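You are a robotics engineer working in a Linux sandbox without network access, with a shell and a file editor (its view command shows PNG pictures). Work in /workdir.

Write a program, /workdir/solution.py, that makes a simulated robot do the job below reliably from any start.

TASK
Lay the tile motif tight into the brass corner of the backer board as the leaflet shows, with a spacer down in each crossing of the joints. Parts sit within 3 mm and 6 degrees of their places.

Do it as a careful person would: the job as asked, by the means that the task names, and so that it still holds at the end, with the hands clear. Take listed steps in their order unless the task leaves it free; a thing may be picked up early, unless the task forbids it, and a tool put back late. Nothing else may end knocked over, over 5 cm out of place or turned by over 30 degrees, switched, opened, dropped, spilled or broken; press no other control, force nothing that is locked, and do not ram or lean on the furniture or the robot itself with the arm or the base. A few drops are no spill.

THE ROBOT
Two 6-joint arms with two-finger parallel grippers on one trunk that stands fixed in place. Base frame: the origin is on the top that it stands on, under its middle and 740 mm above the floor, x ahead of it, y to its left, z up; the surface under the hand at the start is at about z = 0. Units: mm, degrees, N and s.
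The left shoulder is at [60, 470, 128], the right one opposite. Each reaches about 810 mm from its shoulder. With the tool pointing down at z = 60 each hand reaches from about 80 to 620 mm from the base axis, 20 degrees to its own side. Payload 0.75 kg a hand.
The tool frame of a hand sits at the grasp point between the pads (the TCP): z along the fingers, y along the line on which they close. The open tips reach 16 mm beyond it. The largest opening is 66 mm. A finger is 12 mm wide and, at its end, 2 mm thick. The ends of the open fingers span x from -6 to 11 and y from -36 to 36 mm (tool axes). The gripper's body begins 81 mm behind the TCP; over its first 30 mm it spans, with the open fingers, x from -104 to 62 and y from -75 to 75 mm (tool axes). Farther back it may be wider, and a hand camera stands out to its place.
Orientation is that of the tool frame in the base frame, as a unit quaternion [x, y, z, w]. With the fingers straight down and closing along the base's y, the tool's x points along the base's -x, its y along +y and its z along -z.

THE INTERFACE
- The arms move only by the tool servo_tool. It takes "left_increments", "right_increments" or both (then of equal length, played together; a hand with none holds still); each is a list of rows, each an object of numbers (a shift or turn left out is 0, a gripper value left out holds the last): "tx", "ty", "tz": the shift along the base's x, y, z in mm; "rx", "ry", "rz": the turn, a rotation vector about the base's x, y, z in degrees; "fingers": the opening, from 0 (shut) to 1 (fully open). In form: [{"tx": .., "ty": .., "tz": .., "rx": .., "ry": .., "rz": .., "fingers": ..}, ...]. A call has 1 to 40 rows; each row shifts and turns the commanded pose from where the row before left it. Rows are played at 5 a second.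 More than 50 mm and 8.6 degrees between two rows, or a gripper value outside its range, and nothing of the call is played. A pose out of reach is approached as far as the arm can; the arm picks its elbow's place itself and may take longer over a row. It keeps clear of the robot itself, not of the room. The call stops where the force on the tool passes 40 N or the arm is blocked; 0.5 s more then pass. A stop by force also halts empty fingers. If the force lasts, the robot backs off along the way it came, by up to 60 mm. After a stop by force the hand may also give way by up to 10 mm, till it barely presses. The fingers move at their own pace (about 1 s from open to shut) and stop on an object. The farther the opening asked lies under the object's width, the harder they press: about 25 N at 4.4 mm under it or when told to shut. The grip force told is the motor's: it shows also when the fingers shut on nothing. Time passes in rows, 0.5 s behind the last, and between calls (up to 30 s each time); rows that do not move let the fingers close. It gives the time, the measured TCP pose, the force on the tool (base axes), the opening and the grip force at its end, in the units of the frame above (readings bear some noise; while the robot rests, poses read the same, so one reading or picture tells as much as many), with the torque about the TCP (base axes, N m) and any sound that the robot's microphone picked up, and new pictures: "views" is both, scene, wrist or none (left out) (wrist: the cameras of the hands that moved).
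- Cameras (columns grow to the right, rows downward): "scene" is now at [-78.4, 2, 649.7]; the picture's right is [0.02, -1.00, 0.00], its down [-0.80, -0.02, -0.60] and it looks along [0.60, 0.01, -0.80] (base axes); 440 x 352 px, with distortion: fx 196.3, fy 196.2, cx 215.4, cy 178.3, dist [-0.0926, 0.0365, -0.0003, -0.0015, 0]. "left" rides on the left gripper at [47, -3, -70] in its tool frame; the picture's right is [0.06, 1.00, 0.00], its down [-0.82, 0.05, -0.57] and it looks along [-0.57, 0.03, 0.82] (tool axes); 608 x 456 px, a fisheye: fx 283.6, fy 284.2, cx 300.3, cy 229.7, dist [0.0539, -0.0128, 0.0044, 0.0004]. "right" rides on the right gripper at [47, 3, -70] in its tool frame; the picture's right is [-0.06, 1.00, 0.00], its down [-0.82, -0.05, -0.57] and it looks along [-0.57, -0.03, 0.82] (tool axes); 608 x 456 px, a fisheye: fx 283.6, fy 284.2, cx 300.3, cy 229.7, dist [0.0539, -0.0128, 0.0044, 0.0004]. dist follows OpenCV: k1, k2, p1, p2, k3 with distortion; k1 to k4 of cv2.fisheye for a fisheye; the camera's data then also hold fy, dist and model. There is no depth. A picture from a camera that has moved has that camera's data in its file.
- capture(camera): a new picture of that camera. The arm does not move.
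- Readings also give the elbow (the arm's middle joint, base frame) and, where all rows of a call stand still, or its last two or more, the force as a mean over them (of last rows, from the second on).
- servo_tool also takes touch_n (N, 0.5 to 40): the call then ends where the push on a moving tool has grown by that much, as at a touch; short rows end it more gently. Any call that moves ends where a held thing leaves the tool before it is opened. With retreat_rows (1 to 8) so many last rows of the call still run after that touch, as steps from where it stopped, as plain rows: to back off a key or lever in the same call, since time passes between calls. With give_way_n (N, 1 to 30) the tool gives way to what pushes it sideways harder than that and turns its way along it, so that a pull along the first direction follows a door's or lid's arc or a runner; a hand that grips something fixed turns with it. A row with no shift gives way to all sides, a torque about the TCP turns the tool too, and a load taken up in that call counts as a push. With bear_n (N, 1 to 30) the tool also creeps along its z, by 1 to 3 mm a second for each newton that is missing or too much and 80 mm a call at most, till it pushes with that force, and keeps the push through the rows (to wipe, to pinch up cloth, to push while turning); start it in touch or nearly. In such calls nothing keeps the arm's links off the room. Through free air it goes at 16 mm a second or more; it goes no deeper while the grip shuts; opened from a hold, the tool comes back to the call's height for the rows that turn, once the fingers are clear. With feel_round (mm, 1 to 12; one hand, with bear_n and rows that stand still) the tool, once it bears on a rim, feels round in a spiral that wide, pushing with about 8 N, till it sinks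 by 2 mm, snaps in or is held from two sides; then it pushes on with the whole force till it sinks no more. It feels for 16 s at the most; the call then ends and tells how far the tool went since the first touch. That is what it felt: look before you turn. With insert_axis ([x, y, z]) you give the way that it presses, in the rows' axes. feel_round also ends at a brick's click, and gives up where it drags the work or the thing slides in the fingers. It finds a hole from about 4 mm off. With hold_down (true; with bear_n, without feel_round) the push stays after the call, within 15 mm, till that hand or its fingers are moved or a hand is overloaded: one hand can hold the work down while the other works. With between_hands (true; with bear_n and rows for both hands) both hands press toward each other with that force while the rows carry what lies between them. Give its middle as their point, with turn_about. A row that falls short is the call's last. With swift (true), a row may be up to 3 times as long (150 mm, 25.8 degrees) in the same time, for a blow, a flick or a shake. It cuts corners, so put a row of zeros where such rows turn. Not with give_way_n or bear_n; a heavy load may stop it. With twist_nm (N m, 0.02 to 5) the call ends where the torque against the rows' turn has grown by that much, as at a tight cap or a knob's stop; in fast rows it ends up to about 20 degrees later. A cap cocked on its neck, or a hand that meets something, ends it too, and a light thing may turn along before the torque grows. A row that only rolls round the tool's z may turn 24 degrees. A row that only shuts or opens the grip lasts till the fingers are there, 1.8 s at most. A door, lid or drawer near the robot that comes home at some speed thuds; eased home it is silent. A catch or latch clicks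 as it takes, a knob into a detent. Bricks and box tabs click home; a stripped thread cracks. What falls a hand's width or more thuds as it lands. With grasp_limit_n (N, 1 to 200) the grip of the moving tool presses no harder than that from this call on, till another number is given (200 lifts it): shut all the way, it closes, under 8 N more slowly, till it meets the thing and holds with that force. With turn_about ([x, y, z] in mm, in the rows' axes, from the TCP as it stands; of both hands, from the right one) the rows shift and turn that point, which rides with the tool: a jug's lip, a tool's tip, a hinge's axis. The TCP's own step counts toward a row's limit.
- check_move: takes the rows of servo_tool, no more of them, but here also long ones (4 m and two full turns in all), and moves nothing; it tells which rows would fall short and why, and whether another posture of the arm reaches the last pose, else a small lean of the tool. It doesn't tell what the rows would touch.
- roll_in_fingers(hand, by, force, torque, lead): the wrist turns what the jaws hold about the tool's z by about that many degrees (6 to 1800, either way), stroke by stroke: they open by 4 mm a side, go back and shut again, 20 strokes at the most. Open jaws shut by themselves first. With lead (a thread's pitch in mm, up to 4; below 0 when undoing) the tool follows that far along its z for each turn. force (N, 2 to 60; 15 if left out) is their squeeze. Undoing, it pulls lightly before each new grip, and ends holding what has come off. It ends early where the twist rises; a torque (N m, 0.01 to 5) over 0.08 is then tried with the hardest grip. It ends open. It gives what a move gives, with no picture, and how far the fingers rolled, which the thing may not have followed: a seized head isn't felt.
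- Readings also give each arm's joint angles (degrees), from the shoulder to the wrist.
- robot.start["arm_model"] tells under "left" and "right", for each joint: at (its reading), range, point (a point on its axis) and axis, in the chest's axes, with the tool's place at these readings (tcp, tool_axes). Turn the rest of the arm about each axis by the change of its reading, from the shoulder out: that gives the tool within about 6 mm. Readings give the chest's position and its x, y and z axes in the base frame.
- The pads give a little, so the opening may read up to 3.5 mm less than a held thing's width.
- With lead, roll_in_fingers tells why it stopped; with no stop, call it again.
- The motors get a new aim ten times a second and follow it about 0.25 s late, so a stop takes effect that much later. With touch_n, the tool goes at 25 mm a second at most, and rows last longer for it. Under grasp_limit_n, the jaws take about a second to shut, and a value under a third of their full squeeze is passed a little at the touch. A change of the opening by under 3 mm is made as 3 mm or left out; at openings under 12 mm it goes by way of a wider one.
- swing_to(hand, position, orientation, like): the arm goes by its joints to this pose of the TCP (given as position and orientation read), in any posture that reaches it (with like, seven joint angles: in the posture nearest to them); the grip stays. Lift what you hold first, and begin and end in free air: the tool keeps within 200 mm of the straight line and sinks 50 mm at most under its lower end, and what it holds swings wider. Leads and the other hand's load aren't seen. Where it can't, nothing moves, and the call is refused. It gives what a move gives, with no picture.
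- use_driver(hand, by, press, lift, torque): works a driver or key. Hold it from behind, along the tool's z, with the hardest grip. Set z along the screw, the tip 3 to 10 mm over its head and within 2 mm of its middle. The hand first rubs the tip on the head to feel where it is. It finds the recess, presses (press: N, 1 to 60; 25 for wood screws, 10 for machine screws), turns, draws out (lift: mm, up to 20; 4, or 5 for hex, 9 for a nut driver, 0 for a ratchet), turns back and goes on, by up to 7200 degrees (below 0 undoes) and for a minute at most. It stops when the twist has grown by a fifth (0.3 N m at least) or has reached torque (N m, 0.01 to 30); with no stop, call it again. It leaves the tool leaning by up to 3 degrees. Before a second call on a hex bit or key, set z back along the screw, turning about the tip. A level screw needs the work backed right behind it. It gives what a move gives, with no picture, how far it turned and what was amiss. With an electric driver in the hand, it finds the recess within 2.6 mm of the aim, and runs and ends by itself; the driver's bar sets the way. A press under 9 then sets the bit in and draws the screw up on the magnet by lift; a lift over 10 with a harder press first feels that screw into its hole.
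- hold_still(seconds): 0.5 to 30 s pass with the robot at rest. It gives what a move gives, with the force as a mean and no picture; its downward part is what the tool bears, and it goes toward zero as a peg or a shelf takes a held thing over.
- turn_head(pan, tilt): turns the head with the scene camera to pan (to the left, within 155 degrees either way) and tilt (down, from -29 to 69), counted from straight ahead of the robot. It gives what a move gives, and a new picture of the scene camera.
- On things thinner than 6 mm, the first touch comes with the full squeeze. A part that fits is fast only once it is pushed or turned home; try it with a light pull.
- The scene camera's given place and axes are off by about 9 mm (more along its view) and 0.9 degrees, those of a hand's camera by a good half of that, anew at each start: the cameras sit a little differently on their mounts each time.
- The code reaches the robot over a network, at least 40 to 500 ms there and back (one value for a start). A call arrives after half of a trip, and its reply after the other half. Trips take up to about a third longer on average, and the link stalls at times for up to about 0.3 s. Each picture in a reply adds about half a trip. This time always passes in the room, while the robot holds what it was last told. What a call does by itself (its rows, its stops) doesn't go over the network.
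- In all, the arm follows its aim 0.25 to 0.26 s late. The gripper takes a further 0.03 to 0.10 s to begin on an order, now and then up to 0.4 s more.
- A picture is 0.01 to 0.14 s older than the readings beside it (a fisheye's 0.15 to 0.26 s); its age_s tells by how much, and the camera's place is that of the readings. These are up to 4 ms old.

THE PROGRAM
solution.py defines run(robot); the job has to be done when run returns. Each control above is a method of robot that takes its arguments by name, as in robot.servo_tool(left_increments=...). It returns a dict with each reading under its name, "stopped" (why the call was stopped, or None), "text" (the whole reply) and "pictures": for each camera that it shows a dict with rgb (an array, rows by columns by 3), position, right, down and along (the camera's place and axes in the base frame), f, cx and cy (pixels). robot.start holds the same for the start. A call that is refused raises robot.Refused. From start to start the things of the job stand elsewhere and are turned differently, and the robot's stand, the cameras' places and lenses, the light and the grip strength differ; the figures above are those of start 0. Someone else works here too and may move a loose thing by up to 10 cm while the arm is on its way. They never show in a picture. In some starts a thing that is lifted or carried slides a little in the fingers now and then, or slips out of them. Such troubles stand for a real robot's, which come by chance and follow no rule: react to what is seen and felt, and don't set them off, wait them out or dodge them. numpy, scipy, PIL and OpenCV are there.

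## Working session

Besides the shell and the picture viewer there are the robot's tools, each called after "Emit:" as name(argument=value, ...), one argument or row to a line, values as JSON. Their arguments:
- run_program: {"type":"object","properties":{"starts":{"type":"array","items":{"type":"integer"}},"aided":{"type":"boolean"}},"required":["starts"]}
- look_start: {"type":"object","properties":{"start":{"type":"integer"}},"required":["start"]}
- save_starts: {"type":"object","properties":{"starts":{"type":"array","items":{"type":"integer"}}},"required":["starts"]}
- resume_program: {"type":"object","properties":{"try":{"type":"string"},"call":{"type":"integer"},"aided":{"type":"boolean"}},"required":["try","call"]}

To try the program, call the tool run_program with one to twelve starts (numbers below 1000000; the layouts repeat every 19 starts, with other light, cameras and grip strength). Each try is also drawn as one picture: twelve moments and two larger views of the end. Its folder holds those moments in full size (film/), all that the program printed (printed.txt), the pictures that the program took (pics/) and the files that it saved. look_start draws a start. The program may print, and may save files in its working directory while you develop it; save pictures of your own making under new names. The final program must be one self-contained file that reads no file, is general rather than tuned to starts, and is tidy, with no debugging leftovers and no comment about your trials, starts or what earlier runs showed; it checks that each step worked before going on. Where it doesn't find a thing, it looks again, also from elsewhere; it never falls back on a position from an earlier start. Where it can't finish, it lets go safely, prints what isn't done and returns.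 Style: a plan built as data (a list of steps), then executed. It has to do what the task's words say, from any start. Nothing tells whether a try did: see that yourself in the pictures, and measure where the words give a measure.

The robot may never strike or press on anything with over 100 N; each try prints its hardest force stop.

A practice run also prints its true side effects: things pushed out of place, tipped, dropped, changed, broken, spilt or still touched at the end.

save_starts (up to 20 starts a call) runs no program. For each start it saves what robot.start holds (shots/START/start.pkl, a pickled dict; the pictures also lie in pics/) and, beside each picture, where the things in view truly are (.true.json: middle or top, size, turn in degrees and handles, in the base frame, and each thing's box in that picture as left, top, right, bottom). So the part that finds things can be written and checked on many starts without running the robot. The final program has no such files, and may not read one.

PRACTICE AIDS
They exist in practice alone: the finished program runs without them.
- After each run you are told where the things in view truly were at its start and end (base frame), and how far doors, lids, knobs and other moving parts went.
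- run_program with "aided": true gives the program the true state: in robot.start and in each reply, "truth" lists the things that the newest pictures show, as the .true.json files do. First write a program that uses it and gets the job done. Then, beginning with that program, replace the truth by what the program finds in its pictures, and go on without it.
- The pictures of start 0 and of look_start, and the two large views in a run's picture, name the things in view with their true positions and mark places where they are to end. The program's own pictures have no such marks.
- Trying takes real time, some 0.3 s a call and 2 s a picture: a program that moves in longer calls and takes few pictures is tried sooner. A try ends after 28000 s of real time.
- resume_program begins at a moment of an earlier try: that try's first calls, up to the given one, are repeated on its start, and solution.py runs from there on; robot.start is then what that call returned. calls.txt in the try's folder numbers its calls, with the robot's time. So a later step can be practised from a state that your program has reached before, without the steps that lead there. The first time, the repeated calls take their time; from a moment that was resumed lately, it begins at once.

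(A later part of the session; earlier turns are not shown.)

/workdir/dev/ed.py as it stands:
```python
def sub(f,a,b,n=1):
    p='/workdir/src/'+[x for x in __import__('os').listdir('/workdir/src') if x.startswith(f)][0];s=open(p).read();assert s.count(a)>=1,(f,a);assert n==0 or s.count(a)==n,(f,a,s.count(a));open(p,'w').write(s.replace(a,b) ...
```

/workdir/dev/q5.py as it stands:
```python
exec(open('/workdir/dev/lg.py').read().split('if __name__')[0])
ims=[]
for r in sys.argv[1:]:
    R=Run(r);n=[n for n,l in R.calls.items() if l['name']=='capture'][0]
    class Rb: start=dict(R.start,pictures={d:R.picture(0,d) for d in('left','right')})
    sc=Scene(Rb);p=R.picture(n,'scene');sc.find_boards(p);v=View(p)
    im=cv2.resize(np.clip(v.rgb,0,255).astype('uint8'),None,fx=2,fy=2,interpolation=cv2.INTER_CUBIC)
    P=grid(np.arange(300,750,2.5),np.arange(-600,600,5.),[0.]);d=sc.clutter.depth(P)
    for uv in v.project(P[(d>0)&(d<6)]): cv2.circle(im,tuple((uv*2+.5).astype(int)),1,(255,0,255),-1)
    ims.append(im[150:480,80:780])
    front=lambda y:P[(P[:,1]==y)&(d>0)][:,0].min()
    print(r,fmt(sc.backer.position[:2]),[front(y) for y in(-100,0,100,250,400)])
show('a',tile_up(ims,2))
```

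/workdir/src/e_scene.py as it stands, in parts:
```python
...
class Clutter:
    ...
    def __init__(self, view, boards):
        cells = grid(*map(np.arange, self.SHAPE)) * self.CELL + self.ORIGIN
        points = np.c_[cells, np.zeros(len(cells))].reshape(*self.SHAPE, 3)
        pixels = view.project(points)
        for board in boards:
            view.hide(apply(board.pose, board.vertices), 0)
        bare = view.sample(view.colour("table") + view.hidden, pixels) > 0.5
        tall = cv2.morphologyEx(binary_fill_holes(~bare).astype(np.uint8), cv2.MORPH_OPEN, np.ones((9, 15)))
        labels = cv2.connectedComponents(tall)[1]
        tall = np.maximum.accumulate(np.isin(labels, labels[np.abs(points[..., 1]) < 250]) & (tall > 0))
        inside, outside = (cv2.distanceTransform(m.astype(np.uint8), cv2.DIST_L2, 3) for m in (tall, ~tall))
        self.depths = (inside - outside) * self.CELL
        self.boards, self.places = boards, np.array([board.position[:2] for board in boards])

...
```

View /workdir/view/a.png

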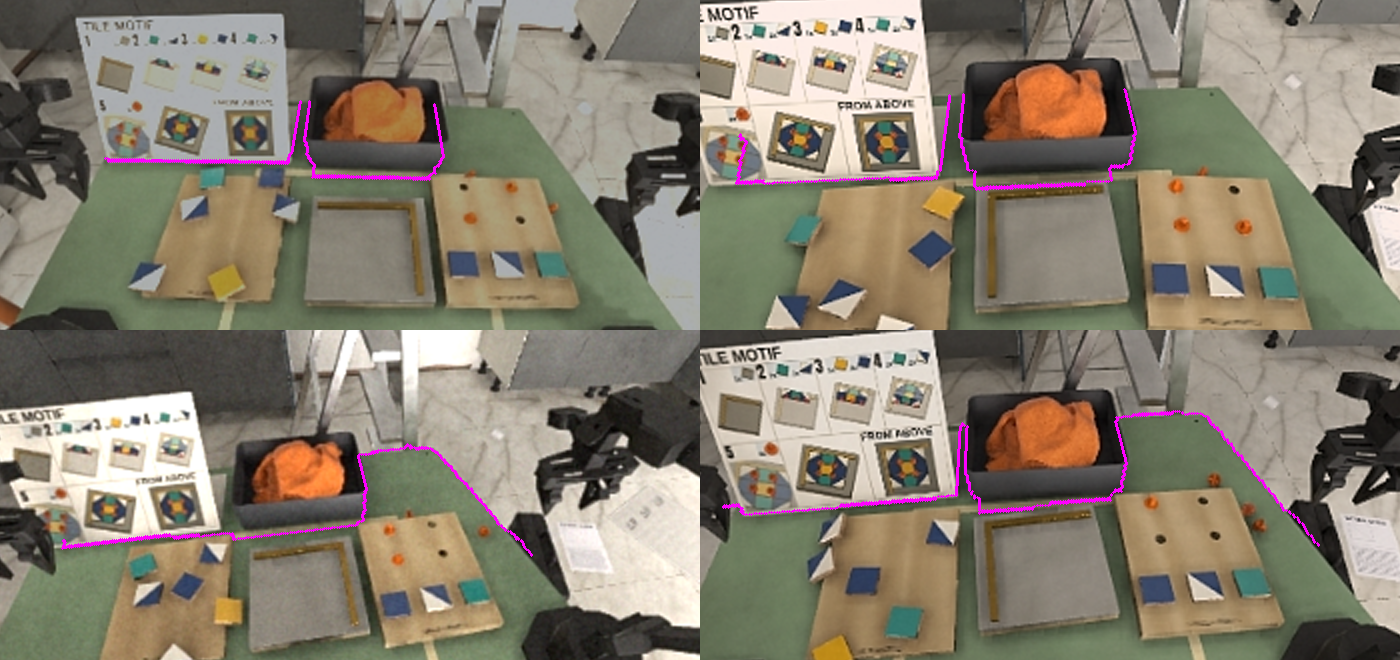

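```bash
cd /workdir; python3 - <<'E'
exec(open('/workdir/dev/ed.py').read())
sub('e','''pixels) > 0.5
        tall =''','''pixels) > 0.5
        bare[-1] = False
        tall =''')
E
sed -i 's/\[:,0\].min()/[:,0].min(initial=999)/' dev/q5.py; python3 dev/q5.py 008:0 008:1 008:6 008:10
```

```text
008:0 (290.9 -21.7) [np.float64(517.5), np.float64(525.0), np.float64(527.5), np.float64(527.5), np.float64(525.0)]
008:1 (336.4 -16.4) [np.float64(517.5), np.float64(517.5), np.float64(517.5), np.float64(515.0), np.float64(517.5)]
008:6 (283.1 29.1) [np.float64(475.0), np.float64(475.0), np.float64(477.5), np.float64(477.5), np.float64(485.0)]
008:10 (298.3 -21.7) [np.float64(457.5), np.float64(465.0), np.float64(475.0), np.float64(475.0), np.float64(465.0)]
```

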